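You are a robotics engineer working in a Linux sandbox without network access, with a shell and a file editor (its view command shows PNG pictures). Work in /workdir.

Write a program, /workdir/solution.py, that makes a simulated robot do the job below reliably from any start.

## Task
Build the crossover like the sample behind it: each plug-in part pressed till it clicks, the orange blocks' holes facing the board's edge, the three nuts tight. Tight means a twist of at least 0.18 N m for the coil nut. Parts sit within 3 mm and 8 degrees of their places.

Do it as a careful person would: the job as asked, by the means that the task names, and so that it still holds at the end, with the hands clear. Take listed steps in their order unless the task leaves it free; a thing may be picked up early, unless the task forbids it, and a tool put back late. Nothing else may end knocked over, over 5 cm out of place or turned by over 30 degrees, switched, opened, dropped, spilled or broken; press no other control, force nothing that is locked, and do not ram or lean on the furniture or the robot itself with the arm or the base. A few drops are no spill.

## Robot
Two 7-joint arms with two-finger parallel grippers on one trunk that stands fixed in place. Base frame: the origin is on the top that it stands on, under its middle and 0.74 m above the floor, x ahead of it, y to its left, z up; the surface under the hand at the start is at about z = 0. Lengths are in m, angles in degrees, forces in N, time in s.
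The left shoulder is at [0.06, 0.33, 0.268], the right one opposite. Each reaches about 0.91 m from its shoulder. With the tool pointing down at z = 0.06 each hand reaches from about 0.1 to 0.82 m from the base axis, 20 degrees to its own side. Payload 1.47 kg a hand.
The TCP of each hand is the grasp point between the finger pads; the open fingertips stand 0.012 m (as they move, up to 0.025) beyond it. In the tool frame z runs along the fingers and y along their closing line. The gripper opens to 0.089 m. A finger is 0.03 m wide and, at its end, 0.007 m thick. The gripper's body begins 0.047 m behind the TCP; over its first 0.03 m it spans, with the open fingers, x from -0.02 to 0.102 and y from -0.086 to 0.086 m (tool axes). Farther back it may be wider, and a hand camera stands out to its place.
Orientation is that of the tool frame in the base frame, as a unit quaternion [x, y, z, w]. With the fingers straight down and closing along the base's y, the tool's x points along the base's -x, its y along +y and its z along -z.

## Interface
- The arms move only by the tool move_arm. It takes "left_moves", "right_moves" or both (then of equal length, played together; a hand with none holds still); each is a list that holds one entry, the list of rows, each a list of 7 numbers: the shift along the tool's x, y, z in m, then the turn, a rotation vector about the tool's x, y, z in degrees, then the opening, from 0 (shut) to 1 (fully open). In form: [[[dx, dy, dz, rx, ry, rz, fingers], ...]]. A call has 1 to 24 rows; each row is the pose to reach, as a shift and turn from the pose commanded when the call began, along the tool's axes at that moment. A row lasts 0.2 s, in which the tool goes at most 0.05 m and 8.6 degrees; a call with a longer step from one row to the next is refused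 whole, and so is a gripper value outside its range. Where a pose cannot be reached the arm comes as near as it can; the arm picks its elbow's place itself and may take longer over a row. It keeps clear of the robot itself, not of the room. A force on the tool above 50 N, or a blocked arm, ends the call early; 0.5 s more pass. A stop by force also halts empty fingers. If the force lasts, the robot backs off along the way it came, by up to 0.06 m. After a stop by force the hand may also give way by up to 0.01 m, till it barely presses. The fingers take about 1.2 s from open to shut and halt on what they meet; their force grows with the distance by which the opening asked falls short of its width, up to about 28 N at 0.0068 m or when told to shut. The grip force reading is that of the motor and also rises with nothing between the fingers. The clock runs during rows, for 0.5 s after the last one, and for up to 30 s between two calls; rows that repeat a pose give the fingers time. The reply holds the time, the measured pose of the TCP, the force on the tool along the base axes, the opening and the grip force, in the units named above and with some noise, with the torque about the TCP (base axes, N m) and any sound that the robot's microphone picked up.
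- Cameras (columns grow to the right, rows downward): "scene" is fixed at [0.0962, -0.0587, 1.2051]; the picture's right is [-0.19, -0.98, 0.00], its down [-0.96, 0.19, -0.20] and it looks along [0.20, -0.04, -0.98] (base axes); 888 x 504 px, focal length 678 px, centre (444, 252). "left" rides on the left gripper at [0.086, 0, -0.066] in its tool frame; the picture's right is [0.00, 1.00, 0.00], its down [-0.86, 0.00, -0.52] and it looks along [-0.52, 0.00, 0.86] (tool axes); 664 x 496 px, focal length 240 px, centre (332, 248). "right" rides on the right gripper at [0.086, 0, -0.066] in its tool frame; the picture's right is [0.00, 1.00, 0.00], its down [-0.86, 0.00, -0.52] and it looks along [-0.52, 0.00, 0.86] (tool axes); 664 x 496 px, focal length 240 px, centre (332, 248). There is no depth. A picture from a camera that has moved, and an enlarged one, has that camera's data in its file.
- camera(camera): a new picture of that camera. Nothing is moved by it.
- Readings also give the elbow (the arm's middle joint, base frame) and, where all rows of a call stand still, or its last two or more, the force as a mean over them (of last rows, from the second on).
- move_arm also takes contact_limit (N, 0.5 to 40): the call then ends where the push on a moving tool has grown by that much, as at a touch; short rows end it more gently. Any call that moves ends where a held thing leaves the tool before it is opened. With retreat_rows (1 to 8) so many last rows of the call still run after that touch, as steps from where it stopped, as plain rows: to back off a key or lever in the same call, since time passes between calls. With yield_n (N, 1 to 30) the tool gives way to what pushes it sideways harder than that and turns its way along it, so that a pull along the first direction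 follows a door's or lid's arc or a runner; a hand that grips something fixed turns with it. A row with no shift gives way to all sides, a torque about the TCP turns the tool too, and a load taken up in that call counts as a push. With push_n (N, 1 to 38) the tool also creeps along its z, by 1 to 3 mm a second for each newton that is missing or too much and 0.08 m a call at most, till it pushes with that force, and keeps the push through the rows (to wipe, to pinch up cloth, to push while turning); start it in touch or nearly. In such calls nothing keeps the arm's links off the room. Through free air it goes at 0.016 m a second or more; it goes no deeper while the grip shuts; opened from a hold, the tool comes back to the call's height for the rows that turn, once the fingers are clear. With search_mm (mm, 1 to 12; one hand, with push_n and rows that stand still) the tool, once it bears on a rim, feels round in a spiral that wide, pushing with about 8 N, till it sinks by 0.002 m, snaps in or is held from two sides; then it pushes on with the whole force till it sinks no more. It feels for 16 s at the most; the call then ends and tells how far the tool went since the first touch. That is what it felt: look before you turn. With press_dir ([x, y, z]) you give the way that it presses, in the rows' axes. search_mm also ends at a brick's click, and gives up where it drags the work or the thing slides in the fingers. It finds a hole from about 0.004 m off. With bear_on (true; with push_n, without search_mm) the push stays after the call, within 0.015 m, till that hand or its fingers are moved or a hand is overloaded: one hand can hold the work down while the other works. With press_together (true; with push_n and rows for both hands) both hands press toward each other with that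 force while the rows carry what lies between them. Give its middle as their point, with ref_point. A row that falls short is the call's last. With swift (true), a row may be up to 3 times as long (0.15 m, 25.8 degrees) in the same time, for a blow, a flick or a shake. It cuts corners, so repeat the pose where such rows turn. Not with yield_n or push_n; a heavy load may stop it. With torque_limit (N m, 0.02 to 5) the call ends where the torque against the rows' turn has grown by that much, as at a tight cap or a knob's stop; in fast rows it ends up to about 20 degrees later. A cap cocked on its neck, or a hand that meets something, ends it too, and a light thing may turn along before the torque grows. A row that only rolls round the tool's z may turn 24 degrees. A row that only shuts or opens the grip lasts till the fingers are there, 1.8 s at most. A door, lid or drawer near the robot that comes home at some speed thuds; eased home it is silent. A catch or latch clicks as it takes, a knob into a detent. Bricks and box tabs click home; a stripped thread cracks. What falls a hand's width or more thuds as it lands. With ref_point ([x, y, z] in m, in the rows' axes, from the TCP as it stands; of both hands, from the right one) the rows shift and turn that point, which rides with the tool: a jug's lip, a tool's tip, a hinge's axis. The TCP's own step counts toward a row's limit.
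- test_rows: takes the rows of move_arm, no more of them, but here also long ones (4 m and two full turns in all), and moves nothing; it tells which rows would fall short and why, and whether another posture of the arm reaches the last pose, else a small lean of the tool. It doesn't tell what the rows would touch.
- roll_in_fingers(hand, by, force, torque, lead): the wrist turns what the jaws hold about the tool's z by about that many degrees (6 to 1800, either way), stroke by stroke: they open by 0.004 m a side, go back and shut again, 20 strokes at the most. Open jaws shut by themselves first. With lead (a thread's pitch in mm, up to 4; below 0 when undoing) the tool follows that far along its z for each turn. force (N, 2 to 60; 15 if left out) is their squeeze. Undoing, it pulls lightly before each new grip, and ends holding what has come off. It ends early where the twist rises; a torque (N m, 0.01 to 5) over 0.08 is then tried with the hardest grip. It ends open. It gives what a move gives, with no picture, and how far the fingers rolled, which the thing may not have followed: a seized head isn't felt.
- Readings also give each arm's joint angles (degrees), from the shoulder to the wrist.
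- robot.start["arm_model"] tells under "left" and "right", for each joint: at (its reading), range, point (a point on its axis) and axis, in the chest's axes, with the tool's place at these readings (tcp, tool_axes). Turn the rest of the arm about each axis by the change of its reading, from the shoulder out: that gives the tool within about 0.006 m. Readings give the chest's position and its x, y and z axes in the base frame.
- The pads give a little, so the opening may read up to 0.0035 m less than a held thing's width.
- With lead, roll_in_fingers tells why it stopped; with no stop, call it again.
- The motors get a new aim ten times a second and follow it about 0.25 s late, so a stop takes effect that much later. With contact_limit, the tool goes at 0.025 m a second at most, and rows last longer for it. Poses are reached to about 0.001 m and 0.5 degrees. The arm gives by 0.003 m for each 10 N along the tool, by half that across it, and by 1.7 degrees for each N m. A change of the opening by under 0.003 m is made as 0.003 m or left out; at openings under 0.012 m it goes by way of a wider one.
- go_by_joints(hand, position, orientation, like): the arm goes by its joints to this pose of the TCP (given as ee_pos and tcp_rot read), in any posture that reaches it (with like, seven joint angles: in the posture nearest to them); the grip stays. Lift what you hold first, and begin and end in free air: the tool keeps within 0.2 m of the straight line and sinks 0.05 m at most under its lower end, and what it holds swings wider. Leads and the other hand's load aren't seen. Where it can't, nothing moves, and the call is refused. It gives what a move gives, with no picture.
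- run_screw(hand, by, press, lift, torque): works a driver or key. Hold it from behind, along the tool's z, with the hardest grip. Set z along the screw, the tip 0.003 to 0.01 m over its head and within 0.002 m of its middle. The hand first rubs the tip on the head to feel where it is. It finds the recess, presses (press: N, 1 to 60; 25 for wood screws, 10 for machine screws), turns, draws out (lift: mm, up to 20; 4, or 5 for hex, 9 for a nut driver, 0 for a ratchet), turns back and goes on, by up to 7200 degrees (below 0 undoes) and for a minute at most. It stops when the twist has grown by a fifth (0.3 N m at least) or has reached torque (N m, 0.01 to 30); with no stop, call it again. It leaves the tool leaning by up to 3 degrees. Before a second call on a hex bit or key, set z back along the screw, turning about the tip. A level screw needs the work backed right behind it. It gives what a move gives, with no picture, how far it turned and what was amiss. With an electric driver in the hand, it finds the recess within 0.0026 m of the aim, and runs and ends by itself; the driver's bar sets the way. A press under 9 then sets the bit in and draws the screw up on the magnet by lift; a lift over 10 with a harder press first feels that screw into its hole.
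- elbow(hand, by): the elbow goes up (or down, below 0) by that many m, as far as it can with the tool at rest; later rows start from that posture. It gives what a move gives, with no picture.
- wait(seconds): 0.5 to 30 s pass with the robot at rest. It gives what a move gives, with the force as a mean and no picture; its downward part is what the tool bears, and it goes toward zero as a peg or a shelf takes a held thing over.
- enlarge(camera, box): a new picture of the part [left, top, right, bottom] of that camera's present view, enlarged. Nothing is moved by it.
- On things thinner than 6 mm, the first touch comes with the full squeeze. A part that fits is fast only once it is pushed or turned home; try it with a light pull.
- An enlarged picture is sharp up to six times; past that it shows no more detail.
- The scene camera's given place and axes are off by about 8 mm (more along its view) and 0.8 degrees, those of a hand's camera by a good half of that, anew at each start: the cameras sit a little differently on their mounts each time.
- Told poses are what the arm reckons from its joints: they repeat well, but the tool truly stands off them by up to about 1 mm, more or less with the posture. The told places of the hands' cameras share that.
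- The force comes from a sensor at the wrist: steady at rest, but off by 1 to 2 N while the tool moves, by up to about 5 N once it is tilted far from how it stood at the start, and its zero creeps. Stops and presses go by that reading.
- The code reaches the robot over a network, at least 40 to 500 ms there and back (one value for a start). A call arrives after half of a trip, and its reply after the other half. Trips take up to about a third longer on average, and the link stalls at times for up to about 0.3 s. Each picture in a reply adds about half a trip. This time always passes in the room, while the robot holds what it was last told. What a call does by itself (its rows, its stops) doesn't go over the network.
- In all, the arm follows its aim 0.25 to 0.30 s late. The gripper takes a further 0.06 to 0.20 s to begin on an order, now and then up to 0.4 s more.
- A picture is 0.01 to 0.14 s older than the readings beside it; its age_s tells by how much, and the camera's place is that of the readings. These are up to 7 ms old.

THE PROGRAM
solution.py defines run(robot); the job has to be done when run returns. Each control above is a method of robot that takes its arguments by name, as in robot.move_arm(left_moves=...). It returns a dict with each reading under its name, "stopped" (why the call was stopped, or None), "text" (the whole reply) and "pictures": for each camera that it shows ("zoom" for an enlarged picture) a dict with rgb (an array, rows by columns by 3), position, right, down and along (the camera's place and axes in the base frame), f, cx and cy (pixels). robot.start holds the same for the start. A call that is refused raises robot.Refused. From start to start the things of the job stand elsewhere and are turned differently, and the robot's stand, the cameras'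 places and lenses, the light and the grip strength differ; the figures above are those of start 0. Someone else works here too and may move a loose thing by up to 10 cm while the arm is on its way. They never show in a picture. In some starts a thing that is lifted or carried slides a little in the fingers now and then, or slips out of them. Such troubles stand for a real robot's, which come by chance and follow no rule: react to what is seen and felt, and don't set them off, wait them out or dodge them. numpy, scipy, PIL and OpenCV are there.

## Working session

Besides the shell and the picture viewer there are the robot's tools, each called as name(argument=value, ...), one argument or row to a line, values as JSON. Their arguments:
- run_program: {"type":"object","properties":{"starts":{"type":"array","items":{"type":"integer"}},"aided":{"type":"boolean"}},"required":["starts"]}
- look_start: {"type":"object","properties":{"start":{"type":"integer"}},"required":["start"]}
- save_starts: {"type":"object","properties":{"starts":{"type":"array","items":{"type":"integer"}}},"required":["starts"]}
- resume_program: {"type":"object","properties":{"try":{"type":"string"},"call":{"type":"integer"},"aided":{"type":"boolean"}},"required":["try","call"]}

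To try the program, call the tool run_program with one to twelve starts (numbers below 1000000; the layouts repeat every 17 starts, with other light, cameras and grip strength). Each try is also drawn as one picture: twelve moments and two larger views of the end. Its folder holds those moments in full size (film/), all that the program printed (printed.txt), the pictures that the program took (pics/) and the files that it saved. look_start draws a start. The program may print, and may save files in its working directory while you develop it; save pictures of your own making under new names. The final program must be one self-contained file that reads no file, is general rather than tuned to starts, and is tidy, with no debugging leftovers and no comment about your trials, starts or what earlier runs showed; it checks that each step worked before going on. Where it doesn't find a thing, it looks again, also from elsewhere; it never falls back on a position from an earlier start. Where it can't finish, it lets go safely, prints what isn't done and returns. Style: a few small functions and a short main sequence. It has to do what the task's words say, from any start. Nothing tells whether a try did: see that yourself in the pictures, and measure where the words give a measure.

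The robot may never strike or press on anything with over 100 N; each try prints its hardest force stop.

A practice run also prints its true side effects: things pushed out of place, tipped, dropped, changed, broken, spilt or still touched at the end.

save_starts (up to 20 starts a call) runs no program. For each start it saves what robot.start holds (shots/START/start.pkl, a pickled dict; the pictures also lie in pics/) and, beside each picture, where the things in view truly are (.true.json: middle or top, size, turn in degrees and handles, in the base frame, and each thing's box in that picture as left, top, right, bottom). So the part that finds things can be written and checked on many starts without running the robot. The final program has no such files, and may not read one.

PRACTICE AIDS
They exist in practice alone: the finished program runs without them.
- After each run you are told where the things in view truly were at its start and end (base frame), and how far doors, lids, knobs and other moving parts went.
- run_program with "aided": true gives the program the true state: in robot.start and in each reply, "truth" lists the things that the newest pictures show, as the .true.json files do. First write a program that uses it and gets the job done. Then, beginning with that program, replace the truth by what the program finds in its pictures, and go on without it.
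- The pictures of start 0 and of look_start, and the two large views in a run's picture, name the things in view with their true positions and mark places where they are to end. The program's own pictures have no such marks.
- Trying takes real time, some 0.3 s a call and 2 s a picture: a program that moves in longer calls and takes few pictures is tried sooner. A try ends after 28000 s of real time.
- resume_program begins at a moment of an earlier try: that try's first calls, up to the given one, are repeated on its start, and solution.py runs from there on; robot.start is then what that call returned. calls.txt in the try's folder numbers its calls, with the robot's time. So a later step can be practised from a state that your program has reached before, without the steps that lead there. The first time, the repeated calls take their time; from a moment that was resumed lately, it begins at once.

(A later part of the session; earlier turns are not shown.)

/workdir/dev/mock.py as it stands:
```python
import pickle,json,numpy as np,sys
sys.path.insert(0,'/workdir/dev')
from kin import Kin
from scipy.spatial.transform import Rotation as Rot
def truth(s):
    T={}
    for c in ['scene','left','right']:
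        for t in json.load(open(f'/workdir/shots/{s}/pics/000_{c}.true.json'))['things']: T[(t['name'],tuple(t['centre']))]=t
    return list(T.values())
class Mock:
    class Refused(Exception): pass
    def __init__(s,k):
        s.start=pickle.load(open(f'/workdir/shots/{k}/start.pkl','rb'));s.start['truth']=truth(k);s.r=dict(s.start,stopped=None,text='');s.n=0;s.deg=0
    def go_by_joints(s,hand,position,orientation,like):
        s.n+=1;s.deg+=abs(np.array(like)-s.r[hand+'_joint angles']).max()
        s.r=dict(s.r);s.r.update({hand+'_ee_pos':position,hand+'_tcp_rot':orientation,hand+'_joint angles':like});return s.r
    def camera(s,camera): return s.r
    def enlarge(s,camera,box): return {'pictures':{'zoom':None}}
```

```bash
cd /workdir; cat src/e_cell.py src/f_plan.py
```

```text
# ---------------------------------------------------------------- the bench

COARSE = 4  # cells of a plan to one of the map of tall things
TALL = 280


class Cell:
    """What is known of the bench, kept up to date from the hands' pictures."""

    def __init__(self, robot):
        self.robot, self.reading = robot, robot.start
        self.random = np.random.default_rng(0)
        self.arms = [Arm(self, name) for name in ("left", "right")]
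        self.active = self.board = self.sample = None
        self.taken = self.holding = None  # the part that is being moved, and the pick that has it
        self.clicked, self.board_lost, self.doubts = False, False, []  # doubts: places that want another look
        self.parts, self.seats, self.sample_sightings = [], [], []
        self.seen, self.floor = np.zeros((2, *PLAN_SHAPE), bool)[:, ::COARSE, ::COARSE]
        self.grid = np.dstack([*np.indices(self.seen.shape)[::-1] * PLAN_STEP * COARSE + PLAN_CORNER[:, None, None],
                               0 * self.seen])
        sideways = np.vstack([part for arm in self.arms for part in arm.balls(arm.joints, arm.opening)])[:, 1]
        self.walls = np.array([670, max(540, sideways.max() + 70), max(540, -sideways.min() + 70)])
        self.update_map()

    def call(self, control, **arguments):
        reply = getattr(self.robot, control)(**arguments)
        if "clock" in reply:
            self.reading = reply
        self.clicked |= "heard: snap" in reply["text"]
        if (pick := self.holding) and ("left the tool" in reply["text"] or pick.arm.opening < pick.width - 5):
            self.holding = None
            self.doubts.append(pick.arm.tool[:2, 3])
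            raise Trouble(f"the {pick.kind.name} slipped out")
        return reply

    def built(self):
        """The prisms of the sample and of the board with all that is on it."""
        prisms = []
        if self.sample is not None:
            prisms += [prism(self.sample @ shift(y=(front + 235) / 2), 330, 235 - front, top) for front, top in SAMPLE_STEPS]
        if self.board is not None:
            prisms.append(prism(self.board, *BOARD_SIZE, BOARD_TOP))
            prisms += [prism(self.board @ shift(x, y) @ turn("z", yaw), *kind.size[:2] + 6, BOARD_TOP + RIM_HEIGHT - 1)
                       for kind, x, y, yaw in SOCKETS]
            prisms += [prism(self.board @ shift(x, y), 6, 6, BOARD_TOP + kind.size[2] + STUD_OVER_COIL, 3)
                       for kind, x, y in STUDS]
            prisms += [seat.kind.obstacle(self.board @ seat.pose) for seat in self.seats if seat.filled]
        return prisms

    def update_obstacles(self):
        back, left, right = self.walls + 1000
        walls = [prism(shift(*middle), 2000, 2000, 2000) for middle in ((back, 0), (400, left), (400, -right))]
        loose = [part.kind.obstacle(part.pose) for part in self.parts if part is not self.taken]
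        self.prisms = np.array(FIXTURES + self.built() + walls + loose)

    def take(self, part):
        self.taken = part
        self.update_obstacles()

    def update_map(self):
        """Whatever is wide and has never shown as table is taken to be tall."""
        modelled = gap_to_prisms(self.grid, FIXTURES + self.built()[:4]) < 25
        tall = opened(~self.floor & ~modelled & (self.seen | (self.grid[..., 0] > 450)), 70 / PLAN_STEP / COARSE)
        self.clearance = cv2.distanceTransform(1 - tall, cv2.DIST_L2, 5) * PLAN_STEP * COARSE
        for part in self.parts:
            self.walls = np.maximum(self.walls, part.pose[[0, 1, 1], 3] * [1, 1, -1] + [110, 200, 200])
        self.update_obstacles()

    def mapped(self, layer, points):
        column, row = np.moveaxis(np.rint(Plan.cells(points[..., :2]) / COARSE).astype(int), -1, 0)
        return layer[row.clip(0, layer.shape[0] - 1), column.clip(0, layer.shape[1] - 1)]

    def distance(self, points):
        """From each point to the nearest obstacle."""
        tall = np.hypot(self.mapped(self.clearance, points), np.maximum(points[..., 2] - TALL, 0))
        return np.minimum(gap_to_prisms(points, self.prisms), tall)

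    def gap(self, balls):
        """The narrowest gap between a set of balls and the bench; the fingers may come close to the table."""
        return (np.minimum(self.distance(balls), balls[..., 2] + 3) - balls[..., 3]).min(-1)

    def picture(self, arm, point=None):
        """A picture with the arm at rest: the whole view, or what lies round a point, enlarged."""
        self.call("wait", seconds=0.5)
        if point is None:
            view = View(arm, self.call("camera", camera=arm.name)["pictures"][arm.name])
        else:
            lens = self.robot.start["pictures"][arm.name]
            x, y, depth = carry(inv(arm.tool @ CAMERA_MOUNT @ arm.mount), [point])[0]
            size = np.array(lens["rgb"].shape[1::-1])
            half = size * min(70 * lens["f"] / depth / size[0], 0.45)
            middle = np.clip(np.array([x, y]) * lens["f"] / depth + [lens["cx"], lens["cy"]], half, size - half)
            box = np.r_[middle - half, middle + half].astype(int).tolist()
            view = View(arm, self.call("enlarge", camera=arm.name, box=box)["pictures"]["zoom"])
        arm.trim = arm.trim @ inv(arm.tool) @ view.told @ inv(CAMERA_MOUNT)
        return view

    def observe(self, arm):
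        """Takes a picture and learns from it where the table is free, and where the sample and the parts are."""
        view = self.picture(arm)
        if arm.white is None:
            balance_white(view)
        plan = Plan(view)
        self.seen |= plan.seen[::COARSE, ::COARSE]
        self.floor |= plan.table[::COARSE, ::COARSE]
        if len(self.sample_sightings) < 7 and (sighting := plan.link_slot()):
            self.sample_sightings.append(sighting)
            frames = np.array([frame for _, frame in self.sample_sightings])
            self.sample = levelled(np.median(frames, 0), 0)
        if self.sample is not None and self.board is not None:
            self.update_parts(plan)
        self.update_map()
        return plan

    def update_parts(self, plan):
        eye = plan.view.eye
        for part in list(self.parts):
            footprint = plan.view.dropped(part.pose[:3, 3]) + 4 * COMPASS
            if norm(eye - part.pose[:3, 3]) < 1.3 * part.distance and plan.share(plan.table, footprint) > 0.95:
                self.parts.remove(part)
        for part in plan.parts():
            if gap_to_prisms(np.linspace(part.pose[:3, 3], eye, 40), self.built()).min() == 0:
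                continue
            known = min(self.parts, key=lambda known: apart(known.pose, part.pose), default=None)
            if known is None or apart(known.pose, part.pose) > 0.5 * min(known.kind.size[1], part.kind.size[1]) + 6:
                self.parts.append(part)
            elif part.distance < 1.1 * known.distance:
                known.kind, known.pose, known.distance = part.kind, part.kind.nearest(part.pose, known.pose), part.distance

    def look_at(self, point, distance, arms=None, yaws=range(0, 360, 45), tilts=(10, 25, -10, 40)):
        """Brings a hand's camera to where it sees a point, looking along one of the yaws; gives that arm, or None."""
        for tilt in tilts:
            options = []
            for arm, yaw in product(arms or self.arms, yaws):
                camera = pointing(yaw, tilt) @ CAMERA_MOUNT
                tool = shift(*point - distance * camera[:3, 2] - camera[:3, 3]) @ pointing(yaw, tilt)
                sight = point - np.outer(np.linspace(0.2, 0.8, 9) * distance, camera[:3, 2])
                if gap_to_prisms(sight, FIXTURES + self.built()).min() > 10 and (found := arm.posture_for(tool, 60, 10)):
                    if gap_between(np.c_[sight, np.full(9, 10)], arm.balls(found[1], 60)[0]) > 0:
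                        options.append((found[0] + 50 * (arm is not self.active), arm, found[1]))
            for _, arm, joints in sorted(options, key=lambda option: option[0])[:2]:
                try:
                    arm.go(joints)
                    return arm
                except Trouble:
                    continue
        return None

    def fit_board(self, view, reaches):
        """The board's pose as one picture has it, or None if the board is not where it was."""
        likeness, shown = view.likeness("green"), view.unhidden()
        for seat in self.seats:
            if seat.filled:
                outline = view.pixels(carry(self.board @ seat.pose, seat.kind.corners))
                cv2.fillConvexPoly(shown, cv2.convexHull(np.int32(outline)), 0)
        pose, score = fit_edges(view, np.where(shown, likeness, np.nan), board_outline, self.board, ANY_WAY, reaches)
        if score < 0.35 or abs(pose[2, 3] - BOARD_TOP) > 4 or pose[2, 2] < 0.999:
            return None
        self.board = levelled(pose, BOARD_TOP)
        self.update_obstacles()
        return pose


def find_the_board(cell, arms=None):
    """Looks over the bench till the board shows."""
    for x, y in product((270, 200, 340), (0, 180, -180)):
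        if arm := cell.look_at(np.array([x, y, 0.0]), 430, arms, tilts=(25, 10)):
            if (pose := find_board(cell.observe(arm))) is not None:
                cell.board = levelled(pose, BOARD_TOP)
                return cell.update_map()
    raise Trouble("the board is nowhere to be seen")


def calibrate_on_board(cell, arm):
    """Shows the board to a hand's camera from four sides."""
    for _ in range(3):
        find_the_board(cell, [arm])
        sightings = []
        for yaw in (0, 90, 180, 270):
            if cell.look_at(cell.board[:3, 3], 230, [arm], (yaw - 20, yaw, yaw + 20), (10, 25, 0, 40)):
                plan = cell.observe(arm)
                if (pose := find_board(plan)) is not None:
                    sightings.append((plan.view, pose))
        if len(sightings) >= 3 and (board := calibrate(arm, sightings)) is not None:
            cell.board = board
            return cell.update_map()
    raise Trouble("could not calibrate a camera")


def sweep(cell, points, distance, arms=None):
    for x, y in points:
        if arm := cell.look_at(np.array([x, y, 0.0]), distance, arms, tilts=(15, 0, -15, 30)):
            cell.observe(arm)


def survey(cell):
    """Calibrates both cameras, reads the sample and maps the bench."""
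    for arm in cell.arms:
        arm.slide(shift(z=max(350 - arm.tool[2, 3], 0)) @ arm.tool, FULL_OPENING)
    for arm, side in zip(cell.arms, (1, -1)):
        calibrate_on_board(cell, arm)
        for x, y in product((500, 440), cell.board[1, 3] + side * np.array([0, 150, -150])):
            if len(cell.sample_sightings) < 3:
                sweep(cell, [(x, y)], 380, [arm])
        sweep(cell, [(150, side * 150), (170, side * 520), (470, side * 520), (430, cell.board[1, 3] + side * 220)], 380, [arm])
    slots = [slot for slot, _ in cell.sample_sightings]
    if not slots:
        raise Trouble("could not read the sample")
    cell.seats = make_seats(max(slots, key=slots.count))


def inspect(cell, part):
    """Looks at a part from nearby, from more sides if need be, till it is clear how it lies."""
    kind, totals, tried = part.kind, [], []
    for _ in range(4):
        diagonal = bearing(*np.array(kind.obstacle(part.pose))[[3, 2]]) + 45
        arm = None
        for distance, yaws in product((200, 290), (np.arange(0, 360, 90), np.arange(22.5, 360, 45))):
            fresh = [yaw for yaw in diagonal + yaws if all(np.cos(np.radians(yaw - old)) < 0.8 for old in tried)]
            arm = arm or cell.look_at(part.pose[:3, 3], distance, None, fresh, (0, -15, 15, 35))
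        if arm is None:
            break
        tried.append(bearing(*-arm.tool[[1, 0], 0]))
        plan = cell.observe(arm)
        if part not in cell.parts or part.kind is not kind:
            raise Trouble(f"the {kind.name} is no longer there")
        poses = likely_poses(plan, cell.picture(arm, part.pose[:3, 3]), part)
        if poses:
            floor = min((total for total, _ in totals), default=0)
            totals = sorted(((evidence + max((total for total, old in totals if kind.same_way(old, pose)), default=floor), pose)
                             for evidence, pose in poses), key=lambda entry: -entry[0])
            best, part.pose = totals[0][0], kind.nearest(totals[0][1], part.pose)
            if all(best - total > 0.75 for total, pose in totals if not kind.same_way(pose, part.pose)):
                break
    if not totals:
        cell.parts.remove(part)
        raise Trouble(f"found no {kind.name} where one seemed to be")
    part.distance = norm(plan.view.eye - part.pose[:3, 3])
    cell.parts = [other for other in cell.parts if other is part or apart(other.pose, part.pose) > kind.size[1] / 2 + 5]


# ---------------------------------------------------------------- planning how to move a part

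HOVER = 65
FLIP_TILT = 60  # a part taken with this tilt stands a quarter turn higher once the hand leans 30 degrees back


@dataclass(eq=False)
class Pick:
    """A way to take hold of a part."""
    arm: Arm
    kind: Kind
    hold: np.ndarray  # the tool's pose in the part's frame
    width: float
    opening: float
    joints: np.ndarray  # hovering above it
    strain: float
    flip: bool


@dataclass(eq=False)
class Transfer:
    """A pick and where it takes the part: to a seat, or to another place on the table."""
    pick: Pick
    target: np.ndarray  # the part's pose at the end
    joints: np.ndarray  # hovering above that
    seat: Seat = None


def grip_height(kind):
    """How far above a part's foot the fingertips must stay when it is seated."""
    return 4.5 if kind in COILS or kind is NUT else RIM_HEIGHT + 2.5


def grasp(kind, pose, yaw, tilt, height, style):
    """The tool's pose for a grasp with the fingers' lowest corner at a height, and the width between them."""
    tool, lean = pointing(yaw, tilt), turn("z", yaw)[:3, 0]
    width = 2 * kind.extent(tool[:3, 1] @ pose[:3, :3])
    cos, sin = np.cos(np.radians(tilt)), np.sin(np.radians(tilt))
    beyond = {"middle": 12 * sin,
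              "flip": min(12 * sin, kind.extent(-lean @ pose[:3, :3]) - FINGER_HALF_WIDTH * cos),
              "near edge": min(12 * sin, 4 - kind.extent(lean @ pose[:3, :3]) + FINGER_HALF_WIDTH * cos)}[style]
    tips = [*pose[:2, 3], height + FINGER_HALF_WIDTH * abs(sin)] - beyond * lean
    return shift(*tips) @ tool @ shift(z=-fingertips(width)), width


def picks(cell, kind, pose, tilts, height, style="middle", wanted=lambda arm, hold, width: True):
    """The free grasps of a part, easiest first for each tilt."""
    round_top = kind.rims and abs(pose[2, 2]) > 0.9
    yaws = bearing(*pose[[1, 0], np.argmin(abs(pose[2, :3]))]) + np.arange(0, 360, 30 if round_top else 90)
    if style == "flip":
        yaws = [yaw for yaw in yaws if kind.flips_needed(turn("y", -90) @ turn("z", -yaw) @ pose) < kind.flips_needed(pose)]
    for tilt in tilts:
        found = []
        for arm, yaw in product(cell.arms, yaws):
            tool, width = grasp(kind, pose, yaw, tilt, height, style)
            hold = inv(pose) @ tool
            for spare in (16, 8) if wanted(arm, hold, width) else ():
                if free := arm.posture_for(tool, width + spare, 1.5, HOVER):
                    strain = free[0] + 50 * (arm is not cell.active) + 5 * (16 - spare)
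                    found.append(Pick(arm, kind, hold, width, width + spare, free[1], strain, style == "flip"))
                    break
        yield from sorted(found, key=lambda pick: pick.strain)


def open_spots(cell, start, goal):
    """Free places on the table, those on the way from start to goal first."""
    spots = np.array([(x, y, 0.0) for x in range(140, 520, 20) for y in range(-600, 600, 20)])
    room = cell.distance(spots) * cell.mapped(cell.seen, spots)
    cost = norm(spots - goal, axis=1) + 0.6 * norm(spots - start, axis=1) - 4 * np.minimum(room, 90)
    cost += sum(4 * np.maximum(300 - norm(spots[:, :2] - arm.shoulder[:2], axis=1), 0) for arm in cell.arms)
    cost[room < 48] = np.inf
    while np.isfinite(cost.min()):
        spot = spots[cost.argmin()]
        cost[norm(spots - spot, axis=1) < 90] = np.inf
        yield spot


class Planner:
    """Searches for chains of transfers that bring a kind of part to a seat."""

    def __init__(self, cell, seat):
        self.cell, self.seat, self.kind = cell, seat, seat.kind
        self.goal, self.known = cell.board @ seat.pose, {}

    def at_seat(self, arm, hold, width):
        """(strain, joints, the part's pose) for the easiest way to have a part, so held, in the seat; or None."""
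        ways = []
        for target in self.goal @ self.kind.alike:
            tool = target @ hold
            key = (arm, *np.rint(12 * tool[:3, :3]).ravel())
                self.known[key] = tool[2, 2] < 0 and arm.posture_for(tool, width + 7, 1, HOVER, any_wrist=True)
            if self.known[key]:
                ways.append((*self.known[key], target))
        return min(ways, key=lambda way: way[0], default=None)

    def fittings(self, pose):
        """Transfers that take an upright part to the seat, easiest first; a nut needs the hand straight above it."""
        for tilts in [(0,)] + [(25, -25)] * (self.kind is not NUT):
            ways = [(pick, *self.at_seat(pick.arm, pick.hold, pick.width))
                    for pick in picks(self.cell, self.kind, pose, tilts, grip_height(self.kind), wanted=self.at_seat)]
            for pick, _, joints, target in sorted(ways, key=lambda way: way[0].strain + way[1]):
                yield Transfer(pick, target, joints, self.seat)

    def stagings(self, pick, pose):
        """Transfers that set a held part down on the table."""
        tool = pose @ pick.hold
        yaw = bearing(-tool[0, 1], tool[1, 1])
        turned = turn("y", -90 * pick.flip) @ turn("z", -yaw) @ shift(*-pose[:3, 3]) @ pose
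        for spot in islice(open_spots(self.cell, pose[:3, 3], self.goal[:3, 3]), 10):
            found = []
            for spin in turn("z", yaw + np.arange(0, 360, 45)):
                target = self.kind.resting(*spot[:2], spin @ turned)
                if free := pick.arm.posture_for(shift(z=2) @ target @ pick.hold, pick.opening, 2.5, HOVER):
                    found.append((free[0], Transfer(pick, target, free[1])))
            yield from (transfer for _, transfer in sorted(found, key=lambda entry: entry[0])[:4])

    def transfers(self, pose, stops):
        """The first transfers of chains with so many stops on the table, one for each pick."""
        if stops == 0:
            yield from self.fittings(pose)
            return
        flips, choices = self.kind.flips_needed(pose), []
        if flips:
            choices.append(picks(self.cell, self.kind, pose, [FLIP_TILT], 1.5, "flip"))
        if stops > flips:
            choices.append(islice(picks(self.cell, self.kind, pose, (0, 20, -20, 40, -30, 60), 2), 4))
            choices.append(islice(picks(self.cell, self.kind, pose, (45, 60), 1.5, "near edge"), 2))
        for pick in chain(*choices):
            stagings = islice(self.stagings(pick, pose), 16 if stops == 1 else 8)
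            yield from islice((each for each in stagings if next(self.transfers(each.target, stops - 1), None)), 1)

    def next_transfer(self, part):
        """The best next move for a part, or a less good one for each time that it went wrong."""
        flips = self.kind.flips_needed(part.pose)
        options = list(islice(chain(*(self.transfers(part.pose, flips + extra) for extra in (0, 1))), 1 + part.tries))
        if not options:
            raise Trouble(f"found no way to bring the {self.kind.name} to its place")
        return options[part.tries % len(options)]
```

```bash
cd /workdir; cat src/g_job.py dev/hooks.py dev/build.py dev/sum.py
```

```text
# ---------------------------------------------------------------- handling a part

NUT_TORQUE = 0.24


def lift(arm, opening):
    """Straight up, till the fingers are above all that stands on the table."""
    arm.slide(shift(z=max(HOVER + 30 - arm.tool[2, 3], 40)) @ arm.tool, opening)


def let_go(arm, opening):
    arm.cell.holding = None
    arm.grip(opening)
    lift(arm, opening)


def measure_held(cell, pick, held, loose_way):
    """The pose of a held part in the tool's frame. One picture tells its place only across one more direction."""
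    tool = pick.arm.tool
    view = cell.picture(pick.arm, (tool @ held)[:3, 3])
    freedoms = np.array([[*tool[:3, 1], 0, 0, 0], [*loose_way, 0, 0, 0], ANY_WAY[5]])
    pose, score = fit_part(view, pick.kind, pick.arm.tool @ held, (5, 2.5, 1.2), freedoms)
    return inv(pick.arm.tool) @ pose if score > 0.3 else held


def pick_up(cell, part, pick):
    """Takes hold of a part, once a last look has shown that it is still there."""
    arm, kind = pick.arm, part.kind
    arm.other.park()
    arm.grip(pick.opening)
    arm.go(pick.joints)
    pose, score = fit_part(cell.picture(arm, part.pose[:3, 3]), kind, part.pose, (4, 2, 1.2))
    if score < 0.4 or apart(pose, part.pose) > 5:
        raise Trouble(f"the {kind.name} has moved")
    part.pose = pose
    arm.slide(pose @ pick.hold, pick.opening, contact_limit=6)
    if arm.tool[2, 3] > (pose @ pick.hold)[2, 3] + 3:
        lift(arm, pick.opening)
        raise Trouble(f"the fingers met something on their way to the {kind.name}")
    arm.grip(0)
    if not -4 < arm.opening - pick.width < 2:
        let_go(arm, pick.opening)
        raise Trouble(f"the fingers did not get the {kind.name}")
    cell.holding = pick
    cell.parts.remove(part)


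def set_down(cell, part, transfer):
    """Lowers a held part onto the table and leaves it there."""
    pick, arm = transfer.pick, transfer.pick.arm
    arm.go(transfer.joints)
    arm.slide(shift(z=1) @ transfer.target @ pick.hold, 0, contact_limit=5)
    part.pose = transfer.target
    cell.parts.append(part)
    let_go(arm, pick.opening)


def locate_seat(cell, arm, on_board, reaches):
    """The pose of a seat, from a picture of the board round it."""
    board = cell.fit_board(cell.picture(arm), reaches)
    if board is None:
        cell.board_lost = True
        raise Trouble("the board has moved")
    return levelled(board @ on_board, (board @ on_board)[2, 3])


def enter(cell, transfer, held):
    """Lowers a held part into its socket or onto its stud till it bears; gives its pose in the tool and its seat's."""
    arm, seat = transfer.pick.arm, transfer.seat
    on_board = inv(cell.board) @ transfer.target
    arm.go(transfer.joints)
    target = locate_seat(cell, arm, on_board, (8, 4, 2, 1.2))
    held = measure_held(cell, transfer.pick, held, (0, 0, 1))
    arm.slide(shift(z=seat.entry + 6) @ target @ inv(held), 0, contact_limit=8)
    target = locate_seat(cell, arm, on_board, (2.5, 1.2))
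    arm.slide(shift(z=seat.entry + 3) @ target @ inv(held), 0)
    for search in (4, 6, None):
        arm.slide(shift(z=-3) @ target @ inv(held), 0, step=2 if seat.entry < 12 else 5, contact_limit=8)
        if cell.clicked or (arm.tool @ held)[2, 3] < target[2, 3] + seat.entry - 2.3:
            return held, target
        if search:
            arm.rows([np.zeros(6)] * 3, 0, push_n=8, search_mm=search, press_dir=(-arm.tool[2, :3]).tolist())
            target[:2, 3] = (arm.tool @ held)[:2, 3]
    lift(arm, 0)
    raise Trouble(f"the {seat.kind.name} does not go into its place")


def press(cell, arm, forces):
    """Pushes down ever harder till it clicks."""
    for force in forces:
        if not cell.clicked:
            arm.slide(shift(z=-6 - force / 3) @ arm.tool, 0, step=1.5, contact_limit=force)


def click_home(cell, part, pick, target):
    """Presses a plug-in part till it clicks: in the grip, then from above; else takes it out again."""
    arm, opening, gripping = pick.arm, pick.width + 7, pick.arm.tool
    press(cell, arm, (22, 33))
    if not cell.clicked and part.kind is not LINK:
        above = shift(*target[:3, 3] + [0, 0, part.kind.size[2] / 2 + fingertips(0) + 6]) @ gripping @ shift(*-gripping[:3, 3] @ gripping[:3, :3])
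        let_go(arm, opening)
        arm.grip(0)
        arm.slide(above, 0, contact_limit=8)
        press(cell, arm, (25, 38))
        lift(arm, 0)
        if not cell.clicked:
            arm.grip(opening)
            arm.slide(gripping, opening, contact_limit=8)
            arm.grip(0)
            cell.holding = pick
    if not cell.clicked:
        lift(arm, 0)
        if part.kind is LINK:  # its foot looks like its other edges: try the next one
            part.pose, pick.hold = part.pose @ turn("y", 90), turn("y", -90) @ pick.hold
        raise Trouble(f"the {part.kind.name} does not click")


def free_roll(arm):
    """How far the wrist is free to roll back and ahead."""
    rolls, reach = np.arange(0, 161, 10), []
    for way in (-1, 1):
        joints = arm.joints + np.outer(way * rolls, np.eye(7)[6])
        links, hand = arm.balls(joints, 40)
        free = (arm.cell.gap(hand[:, -len(BODY_BALLS):]) > 6) & (abs(joints[:, 6]) < 160)
        free &= gap_between(hand, links[:, :-WRIST_BALLS]) > 25
        reach.append(rolls[np.r_[free[1:], False].argmin()])
    return reach


def tighten(cell, arm, held):
    """Runs a nut down its stud, stroke by stroke, till the twist rises; tells whether it did."""
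    opening, turned = NUT.size[0] + 9, 0
    cell.holding = None
    arm.grip(opening)
    arm.slide(arm.tool @ shift(x=held[0, 3]), opening)
    while turned < 4000:
        back, ahead = free_roll(arm)
        back = min(back, 150 - ahead)
        if back > 0:
            arm.rows([np.eye(6)[5] * roll for roll in np.linspace(0, -back, back // 23 + 2)[1:]], opening)
        reply = cell.call("roll_in_fingers", hand=arm.name, by=int(max(back + ahead, 10)), force=15, torque=NUT_TORQUE, lead=THREAD_PITCH)
        turned += max(back + ahead, 10)
        if "rose to the torque" in reply["text"] or "on nothing" in reply["text"]:
            return "rose to the torque" in reply["text"]
    return False


def fit(cell, part, transfer):
    """Puts a held part into its seat and makes it fast."""
    pick, arm, seat = transfer.pick, transfer.pick.arm, transfer.seat
    held = measure_held(cell, pick, inv(pick.hold), np.cross(arm.tool[:3, 1], [0, 0, 1]))
    lift(arm, 0)
    cell.clicked = False
    held, target = enter(cell, transfer, held)
    if seat.kind is NUT:
        seat.done = tighten(cell, arm, held)
    elif seat.kind in COILS:
        seat.done = (arm.tool @ held)[2, 3] < target[2, 3] + 3
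    else:
        click_home(cell, part, pick, target)
        seat.done = True
    seat.filled = True
    let_go(arm, max(pick.width + 7, arm.opening))


# ---------------------------------------------------------------- the job

def find_part(cell, kind):
    """The handiest loose part of a kind; looks over the bench again if none is known."""
    for x, y in product((330, 150, 520), (0, 250, -250, 500, -500, 700, -700)):
        if parts := [part for part in cell.parts if part.kind is kind]:
            return min(parts, key=lambda part: (part.tries, apart(part.pose, cell.active.tool)))
        sweep(cell, [(x, y)], 300)
    raise Trouble(f"found no {kind.name}")


def advance(cell, seat):
    """Moves a part one step towards a seat: turns it upright, hands it on by way of the table, or fits it."""
    part = find_part(cell, seat.kind)
    try:
        inspect(cell, part)
        cell.take(part)
        transfer = Planner(cell, seat).next_transfer(part)
        pick_up(cell, part, transfer.pick)
        if transfer.seat:
            fit(cell, part, transfer)
        else:
            lift(transfer.pick.arm, 0)
            set_down(cell, part, transfer)
        part.tries = 0
    except Trouble:
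        part.tries += 1
        if pick := cell.holding:
            set_down(cell, part, Transfer(pick, part.pose, pick.joints))
        raise
    finally:
        cell.take(None)


def free_hands(cell):
    """Lets go of what a hand still holds, on whatever lies below it."""
    if pick := cell.holding:
        cell.holding = None
        pick.arm.slide(shift(z=-pick.arm.tool[2, 3]) @ pick.arm.tool, 0, contact_limit=4)
        cell.doubts.append(pick.arm.tool[:2, 3])
        let_go(pick.arm, pick.opening)
    for arm in cell.arms:
        if arm.tool[2, 3] < HOVER + 20:
            lift(arm, arm.opening)


def look_again(cell):
    """Clears up what went wrong since the last step."""
    if cell.board_lost:
        find_the_board(cell)
        cell.board_lost = False
    while cell.doubts:
        sweep(cell, [cell.doubts.pop()], 300)


def urgency(cell, seat):
    stage = 2 if seat.kind is NUT else seat.kind in COILS
    nearest = min((apart(part.pose, cell.active.tool) for part in cell.parts if part.kind is seat.kind), default=2000)
    return stage + seat.tries // 3, seat.tries, nearest


def assemble(cell):
    for _ in range(120):
        seats = [seat for seat in cell.seats if not seat.filled and seat.tries < 10 and (not seat.needs or seat.needs.done)]
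        if not seats:
            return
        seat = min(seats, key=lambda seat: urgency(cell, seat))
        try:
            look_again(cell)
            advance(cell, seat)
        except Trouble:
            seat.tries += 1
            free_hands(cell)


def run(robot):
    cell = Cell(robot)
    try:
        survey(cell)
        assemble(cell)
        for arm in cell.arms:
            arm.park()
    except (Trouble, robot.Refused) as trouble:
        print(f"Stopped: {trouble}")
        free_hands(cell)
    for seat in cell.seats:
        if not seat.done:
            print(f"Not done: the {seat.kind.name}")


# ================= dev hooks
import time as _time, pickle as _pickle, traceback as _tb, sys as _sys
np.set_printoptions(precision=1, suppress=True, linewidth=200)
_LOG = open('log.txt', 'a'); _T0 = _time.time(); _S = dict(n=0, clock=0, truth=[], cell=None, hand='left', pics=[])
def log(*a): print(f"[{_S['n']} {_S['clock']:.0f}s {_time.time()-_T0:.0f}r]", *a, file=_LOG, flush=True)
def _call(self, control, **k):
    _S['cell'] = self
    try: r = _oldcall(self, control, **k)
    except Trouble:
        _S['n'] += 1; log('SLIP', control, [(a.tool[:3, 3].round(), a.opening) for a in self.arms if a is self.active], self.reading['stopped']); raise
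    except Exception as e:
        log('REFUSED', control, str(e)[:150], {a: np.round(b, 2).tolist() for a, b in k.items() if a in ('like', 'position')}); raise
    _S['n'] += 1; _S['clock'] = r.get('clock', _S['clock'])
    if r.get('truth'): _S['truth'] = r['truth']
    extra = [l[:170] for l in r['text'].split('\n') if l and not l.startswith(('left_', 'right_', 'chest', 'clock')) and 'joints allow' not in l] if control not in ('camera', 'enlarge') else []
    h = k.get('hand') or ('left' if 'left_moves' in k else 'right' if 'right_moves' in k else None)
    if control == 'go_by_joints':
        dev = np.array(r[h + '_joint angles']) - k['like']
        if abs(dev).max() > 25: extra.append(f'DEVIATES {np.round(k["like"])} {dev.round()}')
    if extra and h: log('   .', control, h, k.get('contact_limit', k.get('by', 'SEARCH' if 'search_mm' in k else '')), np.array(r[h + '_ee_pos']) * 1e3, 'F', r[h + '_contact_force'], 'w%.1f' % (1e3 * r[h + '_grip_width']), 'j7 %.0f' % r[h + '_joint angles'][6], [e.replace('the force on the tool changed by as much as was asked; the commanded pose now lies on the row\'s line, as far along as the tool got', 'touch') for e in extra])
    return r
_oldcall = Cell.call; Cell.call = _call
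_oldinit = Trouble.__init__
def _tinit(self, *a): _oldinit(self, *a); log('TROUBLE', *a)
Trouble.__init__ = _tinit
def _true(p):
    T = [t for t in _S['truth'] if norm(np.array(t['centre']) * 1e3 - p) < 25 and 'board' not in t['name']]
    return [(t['name'][:9], np.array(t['centre']) * 1e3 - p, t['yaw'], t['tilt']) for t in T]
def _desc(pose): return f"{pose[:3,3]} x{bearing(pose[1,0],pose[0,0]):.1f} top{np.round(pose[:3,2],1)}"
def _wrap(name, after=None, before=None):
    f = globals()[name]
    def g(*a, **k):
        if before: before(*a, **k)
        t = _time.process_time(); r = f(*a, **k); _S['dt'] = _time.process_time() - t
        if after: after(r, *a, **k)
        return r
    globals()[name] = g
_wrap('calibrate', lambda r, arm, s: log('calibrate', arm.name, len(s), six_of(arm.mount), None if r is None else _desc(r)))
def _dump(c, name):
    _pickle.dump(dict(floor=c.floor, seen=c.seen, sample=c.sample, board=c.board, walls=c.walls, parts=[(p.kind.name, p.pose, p.distance, p.tries) for p in c.parts], seats=[(s.filled, s.done, s.tries) for s in c.seats],
        slot=[s for s, _ in c.sample_sightings], arms=[(a.mount, a.white) for a in c.arms], reading={k: v for k, v in c.reading.items() if k != 'pictures'}, active=c.active.name, model=c.robot.start['arm_model'],
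        lens={k: dict(v, rgb=v['rgb'][:, :, :0]) for k, v in c.robot.start['pictures'].items()}), open(name, 'wb'))
_wrap('survey', lambda r, c: log('survey', len(c.parts), ' '.join(sorted(f"{p.kind.name[:3]}({p.pose[0, 3]:.0f},{p.pose[1, 3]:.0f})" for p in c.parts)), [s[0] for s, _ in c.sample_sightings], 'walls', c.walls))
_wrap('advance', None, lambda c, s: (_dump(c, f"s{_S['n']:04d}.pkl"), log('== fill', s.kind.name, s.pose[:2, 3], 'try', s.tries)))
_wrap('inspect', lambda r, c, p: log('inspected', _desc(p.pose), 'flips', p.kind.flips_needed(p.pose), _true(p.pose[:3, 3])))
_wrap('likely_poses', lambda r, *a: log('  likely', np.round(sorted([e for e, p in r])[::-1][:4], 1)))
_ont = Planner.next_transfer
def _nt(self, p):
    t0 = _time.process_time(); r = _ont(self, p); t = p.pose @ r.pick.hold
    log('plan %.1fs' % (_time.process_time() - t0), r.pick.arm.name, 'FIT' if r.seat else 'FLIP' if r.pick.flip else 'SHIFT', 'tilt %.0f' % np.degrees(np.arccos(min(1, -t[2, 2]))), 'w %.0f/%.0f' % (r.pick.width, r.pick.opening), 'to', r.target[:2, 3], 'q', r.pick.joints.round(), r.joints.round()); return r
Planner.next_transfer = _nt
def _mh(r, c, pick, held, way): log('  held', r[:3,3], 'd', r[:3,3] - held[:3,3], 'yaw %.1f' % six_of(inv(held) @ r)[5], 'score %.2f' % _S['score'], 'w %.1f' % pick.arm.opening, _true((pick.arm.tool @ r)[:3, 3]))
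_wrap('measure_held', _mh)
_wrap('fit_edges', lambda r, *a: _S.update(score=r[1]))
_wrap('locate_seat', lambda r, *a: log('  seat', _desc(r), 'score %.2f' % _S['score']))
_wrap('enter', lambda r, c, t, h: log('  entered', (t.pick.arm.tool @ r[0])[:3, 3] - r[1][:3, 3]))
_wrap('tighten', lambda r, *a: log('  tightened', r))
_wrap('fit', lambda r, c, p, t: log('  FITTED', t.seat.kind.name, t.seat.done))
def _draw(view, pts, name, crop=None):
    a = np.ascontiguousarray(np.uint8(255 * (view.raw[..., ::-1] / 255) ** .7))
    for p in view.pixels(pts):
        if abs(p).max() < 5000: cv2.circle(a, tuple(np.int32(p * 16)), 12, (0, 0, 255), -1, cv2.LINE_AA, 4)
    cv2.imwrite(f"o{_S['n']:04d}_{name}.jpg", a)
def _fp(r, view, kind, pose, reaches=None, *a):
    if reaches: 
        _draw(view, carry(r[0], part_outline(kind)((inv(r[0]) @ view.pose)[:3, 3])[:, 0]), 'held' if a else 'hover')
        _pickle.dump((view.raw, view.focal, view.centre, view.told, view.arm.mount, view.arm.white, view.arm.tool, view.arm.opening, kind.name, pose, r), open(f"d{_S['n']:04d}.pkl", 'wb'))
_wrap('fit_part', _fp)
_ofb = Cell.fit_board
def _fb(self, view, reaches):
    r = _ofb(self, view, reaches); p = self.board if r is None else r
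    _draw(view, carry(p, board_outline((inv(p) @ view.pose)[:3, 3])[:, 0]), 'board'); return r
Cell.fit_board = _fb
_run = run
def run(robot):
    try: _run(robot)
    except BaseException:
        log(_tb.format_exc()); print(_tb.format_exc()[-300:])
    c = _S['cell']; log('END', [(s.kind.name, s.filled, s.tries) for s in c.seats if not s.done])
import sys,glob
# build.py [final | extra python lines ...]
code=''.join(open(f).read().rstrip('\n')+'\n\n\n' for f in sorted(glob.glob('/workdir/src/*.py'))).rstrip('\n')+'\n'
open('/workdir/dev/main.py','w').write(code)
if sys.argv[1:2]!=['final']: code+=open('/workdir/dev/hooks.py').read()+'\n'+'\n'.join(open(a).read() if a.endswith('.py') else a for a in sys.argv[1:])+'\n'
compile(code,'s','exec');open('/workdir/solution.py','w').write(code);print(len(open('/workdir/dev/main.py').readlines()),'lines')
import sys,re,glob
for f in sorted(glob.glob(f'/workdir/runs/{sys.argv[1]}*/log.txt')):
    L=open(f).read().split('\n');cnt=lambda k:sum(k in l for l in L)
    print('#',f[14:-8],'plans',cnt(' plan '),'fitted',cnt('FITTED'),'search',cnt('SEARCH'),'refused',cnt('REFUSED'),'real',re.findall(r'(\d+)r\]',''.join(L))[-1]);name='';last=None;rep=0
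    for l in L:
        o=None
        if '== fill' in l: name=l.split('fill ')[1].split(' [')[0][:10]
        elif 'TROUBLE' in l: o=f"{name}: {l.split('TROUBLE')[1].strip()[:60]}"
        elif 'SLIP' in l: o=name+' '+re.sub(r'array|\s+','',l.split('SLIP')[1])[:50]
        elif 'END' in l or 'DEVIATES' in l or 'thud' in l or 'crack' in l or ('FITTED' in l and 'False' in l) or 'above 50' in l or 'Error' in l or 'out of reach' in l or 'blocked' in l: o=name+' '+l.split('] ',1)[-1][:210]
        if o and o==last: rep+=1;continue
        if o:
            if rep: print('      x',rep);rep=0
            print('  ',l.split()[0],o);last=o
```

```bash
cd /workdir; python dev/sum.py 024; ls runs | tail -8; ls runs/024_start35 | grep -v '^[ods][0-9]' ; cat dev/state.py dev/plantest.py dev/t31.py; nproc; free -g | head -2
```

```text
# 024_start19 plans 40 fitted 16 search 9 refused 2 real 1983
   [335 terminal b: the terminal block is no longer there
   [340 terminal b: found no way to bring the terminal block to its place
   [589 level link: the level link does not click
      x 2
   [1282 coil nut END []
# 024_start23 plans 31 fitted 16 search 4 refused 0 real 1596
   [207 round capa: the round capacitor has moved
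   [415 power resi: found no power resistor where one seemed to be
   [675 small coil: found no free way for the arm
   [977 coil nut END []
# 024_start28 plans 0 fitted 0 search 0 refused 1 real 562
   [27 : found no free way for the arm
   RecursionError:  RecursionError: maximum recursion depth exceeded
   [1031  END []
# 024_start35 plans 38 fitted 16 search 10 refused 1 real 1726
   [315 power resi: the power resistor is no longer there
   [468 level link: the level link does not click
   [499 terminal b    . go_by_joints right  [ 379.7 -458.7   88.1] F [0.5, 0.3, -1.1] w40.8 j7 145 ['the right wrist leant on something, up to 18 N', 'stops so far: 1', 'stopped (right hand): the arm was blocked; the commanded po
   [499 terminal b: the arm did not get to where it was sent
   [620 level link: the level link does not click
   [634 terminal b    . go_by_joints right  [ 388.3 -434.4   93.1] F [0.5, 0.7, -0.8] w40.0 j7 -129 ['the right wrist leant on something, up to 20 N', 'stops so far: 2', 'stopped (right hand): the arm was blocked (hand on somethi
   [634 terminal b: the arm did not get to where it was sent
   [1126 coil nut END []
020_start23
021_start17
022_start17
023_start18
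024_start19
024_start23
024_start28
024_start35
calls.txt
film
film.png
log.txt
pics
printed.txt
solution.py
import sys,time,pickle,glob;sys.path.insert(0,'/workdir/dev')
from mock import *
exec(open('/workdir/dev/main.py').read());np.set_printoptions(precision=1,suppress=True,linewidth=200)
def load(f):
    d=pickle.load(open(f,'rb'));m=Mock(int(f.split('start')[1].split('/')[0])%17);m.start['arm_model']=d['model'];c=Cell(m);m.r=c.reading=dict(d['reading'],stopped=None,text='')
    c.floor,c.seen,c.sample,c.board,c.walls=[d[k] for k in('floor','seen','sample','board','walls')];K={k.name:k for k in KINDS}
    c.parts=[Part(K[n],*r) for n,*r in d['parts']];c.seats=make_seats(max(d['slot'],key=d['slot'].count))
    for s,(s.filled,s.done,s.tries) in zip(c.seats,d['seats']): pass
    for a,(a.mount,a.white) in zip(c.arms,d['arms']): pass
    c.active=c.arms[d['active']=='right'];c.update_map();return m,c
def mapimg(c,balls=None,S=2):
    a=np.zeros((*c.seen.shape,3),np.uint8);a[c.seen]=(60,60,120);a[c.floor]=(170,170,170);a[c.clearance==0]//=2;a[c.clearance==0,2]=255
    a[gap_to_prisms(c.grid,c.prisms)==0]=(0,150,0)
    a=cv2.resize(a,None,fx=S,fy=S,interpolation=cv2.INTER_NEAREST)
    for b in [] if balls is None else balls: cv2.circle(a,tuple(np.int32((Plan.cells(b[:2])/COARSE+.5)*S)),int(b[3]/6*S),(255,0,0),1)
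    return cv2.flip(cv2.transpose(a),-1)
if __name__=='__main__':
    ims=[]
    for f in sys.argv[1:]:
        m,c=load(f);ims.append(mapimg(c))
    cv2.imwrite('view/a.png',np.vstack(ims))
import sys,time;sys.path.insert(0,'/workdir/dev')
from mock import *
exec(open('/workdir/dev/main.py').read());np.set_printoptions(precision=0,suppress=True,linewidth=200)
def world(k):
    m=Mock(k);c=Cell(m)
    for a in c.arms:
        t=a.frames(PARKED)[7];m.go_by_joints(a.name,t[:3,3]/1e3,Rot.from_matrix(t[:3,:3]).as_quat(),PARKED*a.signs)
    c.reading=m.r;c.active=c.arms[1]
    for t in truth(k):
        p=np.array(t['centre'])*1e3;s=np.array(t['size'])*1e3
        if 'board' in t['name']: c.board=shift(*p[:2],BOARD_TOP)@turn('z',t['yaw']);continue
        kind=min(KINDS,key=lambda K:norm(np.sort(K.size)-np.sort(s)))
        if 'sample' in t['name']: continue
        c.parts.append(Part(kind,kind.resting(*p[:2],turn('z',t['yaw'])@turn('x',t['tilt']))))
    x=max(c.board[0,3]+190,430);near=[p.pose[0,3]+30 for p in c.parts if abs(p.pose[1,3]-c.board[1,3])<180];x=max([x]+near)
    c.sample=shift(x+25,c.board[1,3])@turn('z',-90);c.seats=make_seats(LINK_SLOTS[0])
    c.seen[:]=True;c.floor[:]=(c.grid[...,0]<560)|(abs(c.grid[...,1]-c.board[1,3])<600);c.floor&=(c.grid[...,0]>-100)&(c.grid[...,0]<760)
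    c.update_map();return m,c
def settle(m,c,a,q):
    t=a.frames(q)[7];c.reading=m.go_by_joints(a.name,t[:3,3]/1e3,Rot.from_matrix(t[:3,:3]).as_quat(),q*a.signs)
if __name__=='__main__':
  for k in map(int,sys.argv[1:] or range(17)):
    m,c=world(k);out=[];T=0;n=0;fl=0;tmax=0
    for seat in sorted(c.seats,key=lambda s:2 if s.kind is NUT else s.kind in COILS):
        ps=[p for p in c.parts if p.kind is seat.kind]
        if not ps: ps=[Part(seat.kind,seat.kind.resting(*next(open_spots(c,np.zeros(3),np.array([400,-300,0])))[:2],np.eye(4)))];c.parts+=ps
        p=ps[0];c.taken=p;c.update_obstacles();p0=p.pose[:2,3].copy()
        try:
            for i in range(6):
                t=time.time();tr=Planner(c,seat).next_transfer(p);tmax=max(tmax,time.time()-t);T+=time.time()-t;n+=1;fl+=int(tr.pick.joints[5]<0)+int(tr.joints[5]<0)
                p.pose=tr.target;c.active=tr.pick.arm
                if tr.seat: break
            else: out.append(('LOOP',seat.kind.name,p0))
        except Trouble as e: out.append((seat.kind.name[:10],p0,i,'seat',(c.board@seat.pose)[:2,3]))
        c.parts.remove(p);c.taken=None;seat.filled=True;c.update_obstacles()
    print(k,'n',n,'flipped',fl,'t %.0f max %.1f'%(T,tmax),*out,flush=True)
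from state import *
m,c=load('runs/024_start35/s0488.pkl');a=c.arms[1];q=np.array([21,63,-63,91,35,120,153.])
b=np.vstack(a.balls(q,40));print(b[7:18], c.walls)
im=mapimg(c,b,3)
p=cv2.imread('runs/024_start35/pics/000_scene.png');import json;j=json.load(open('runs/024_start35/pics/000_scene.json'))
R=np.array([j['right'],j['down'],j['along']]);g=np.dstack([*np.indices((1002,555))[::-1]*2.0+PLAN_CORNER[:,None,None],np.zeros((1002,555))]);s=(g-np.array(j['position'])*1e3)@R.T
u=np.float32(s[...,:2]/s[...,2:]*j['f']+[j['cx'],j['cy']]);t=cv2.flip(cv2.transpose(cv2.remap(p,u[...,0],u[...,1],1)),-1)
cv2.imwrite('view/a.png',np.vstack([im[:,:1002],t]))
2
               total        used        free      shared  buff/cache   available
Mem:               3           0           3           0           0           3
```

View /workdir/start0/pics/000_scene.png

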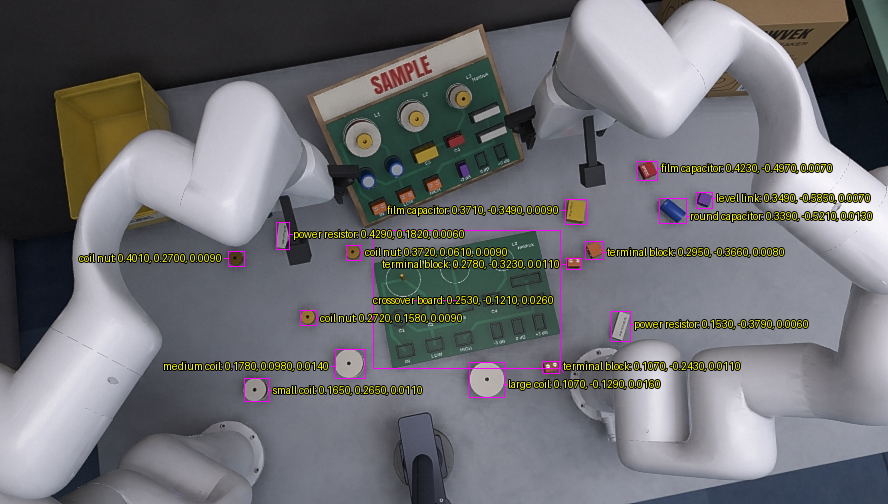

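```bash
cd /workdir; python dev/t31.py; ls runs/024_start*/s0*.pkl | awk -F/ '{print $2}' | uniq -c; ls runs/ | tr '\n' ' '
```

```text
[[ 375.2 -339.2  428.6   56. ]
 [ 433.  -350.9  410.7   58. ]
 [ 465.  -359.7  356.5   52. ]
 [ 491.5 -399.6  335.    50. ]
 [ 494.2 -478.1  326.    36. ]
 [ 505.4 -523.3  314.1   40. ]
 [ 536.5 -543.   290.9   48. ]
 [ 566.1 -514.1  273.2   46. ]
 [ 573.5 -545.3  234.8   52. ]
 [ 551.5 -545.8  197.1   48. ]
 [ 518.3 -525.7  174.4   46. ]] [680.4 540.  717. ]
     36 024_start19
     32 024_start23
     37 024_start35
002_start1 003_start0 004_start0 005_start0 006_start0 007_start0 008_start0 009_start0 010_start0 011_start0 012_start0 013_start0 014_start17 014_start28 015_start17 015_start28 016_start0 016_start17 016_start34 017_start18 017_start19 017_start23 017_start27 017_start30 017_start31 017_start32 018_start17 019_start17 019_start18 019_start19 019_start23 020_start17 020_start18 020_start19 020_start23 021_start17 022_start17 023_start18 024_start19 024_start23 024_start28 024_start35 
```

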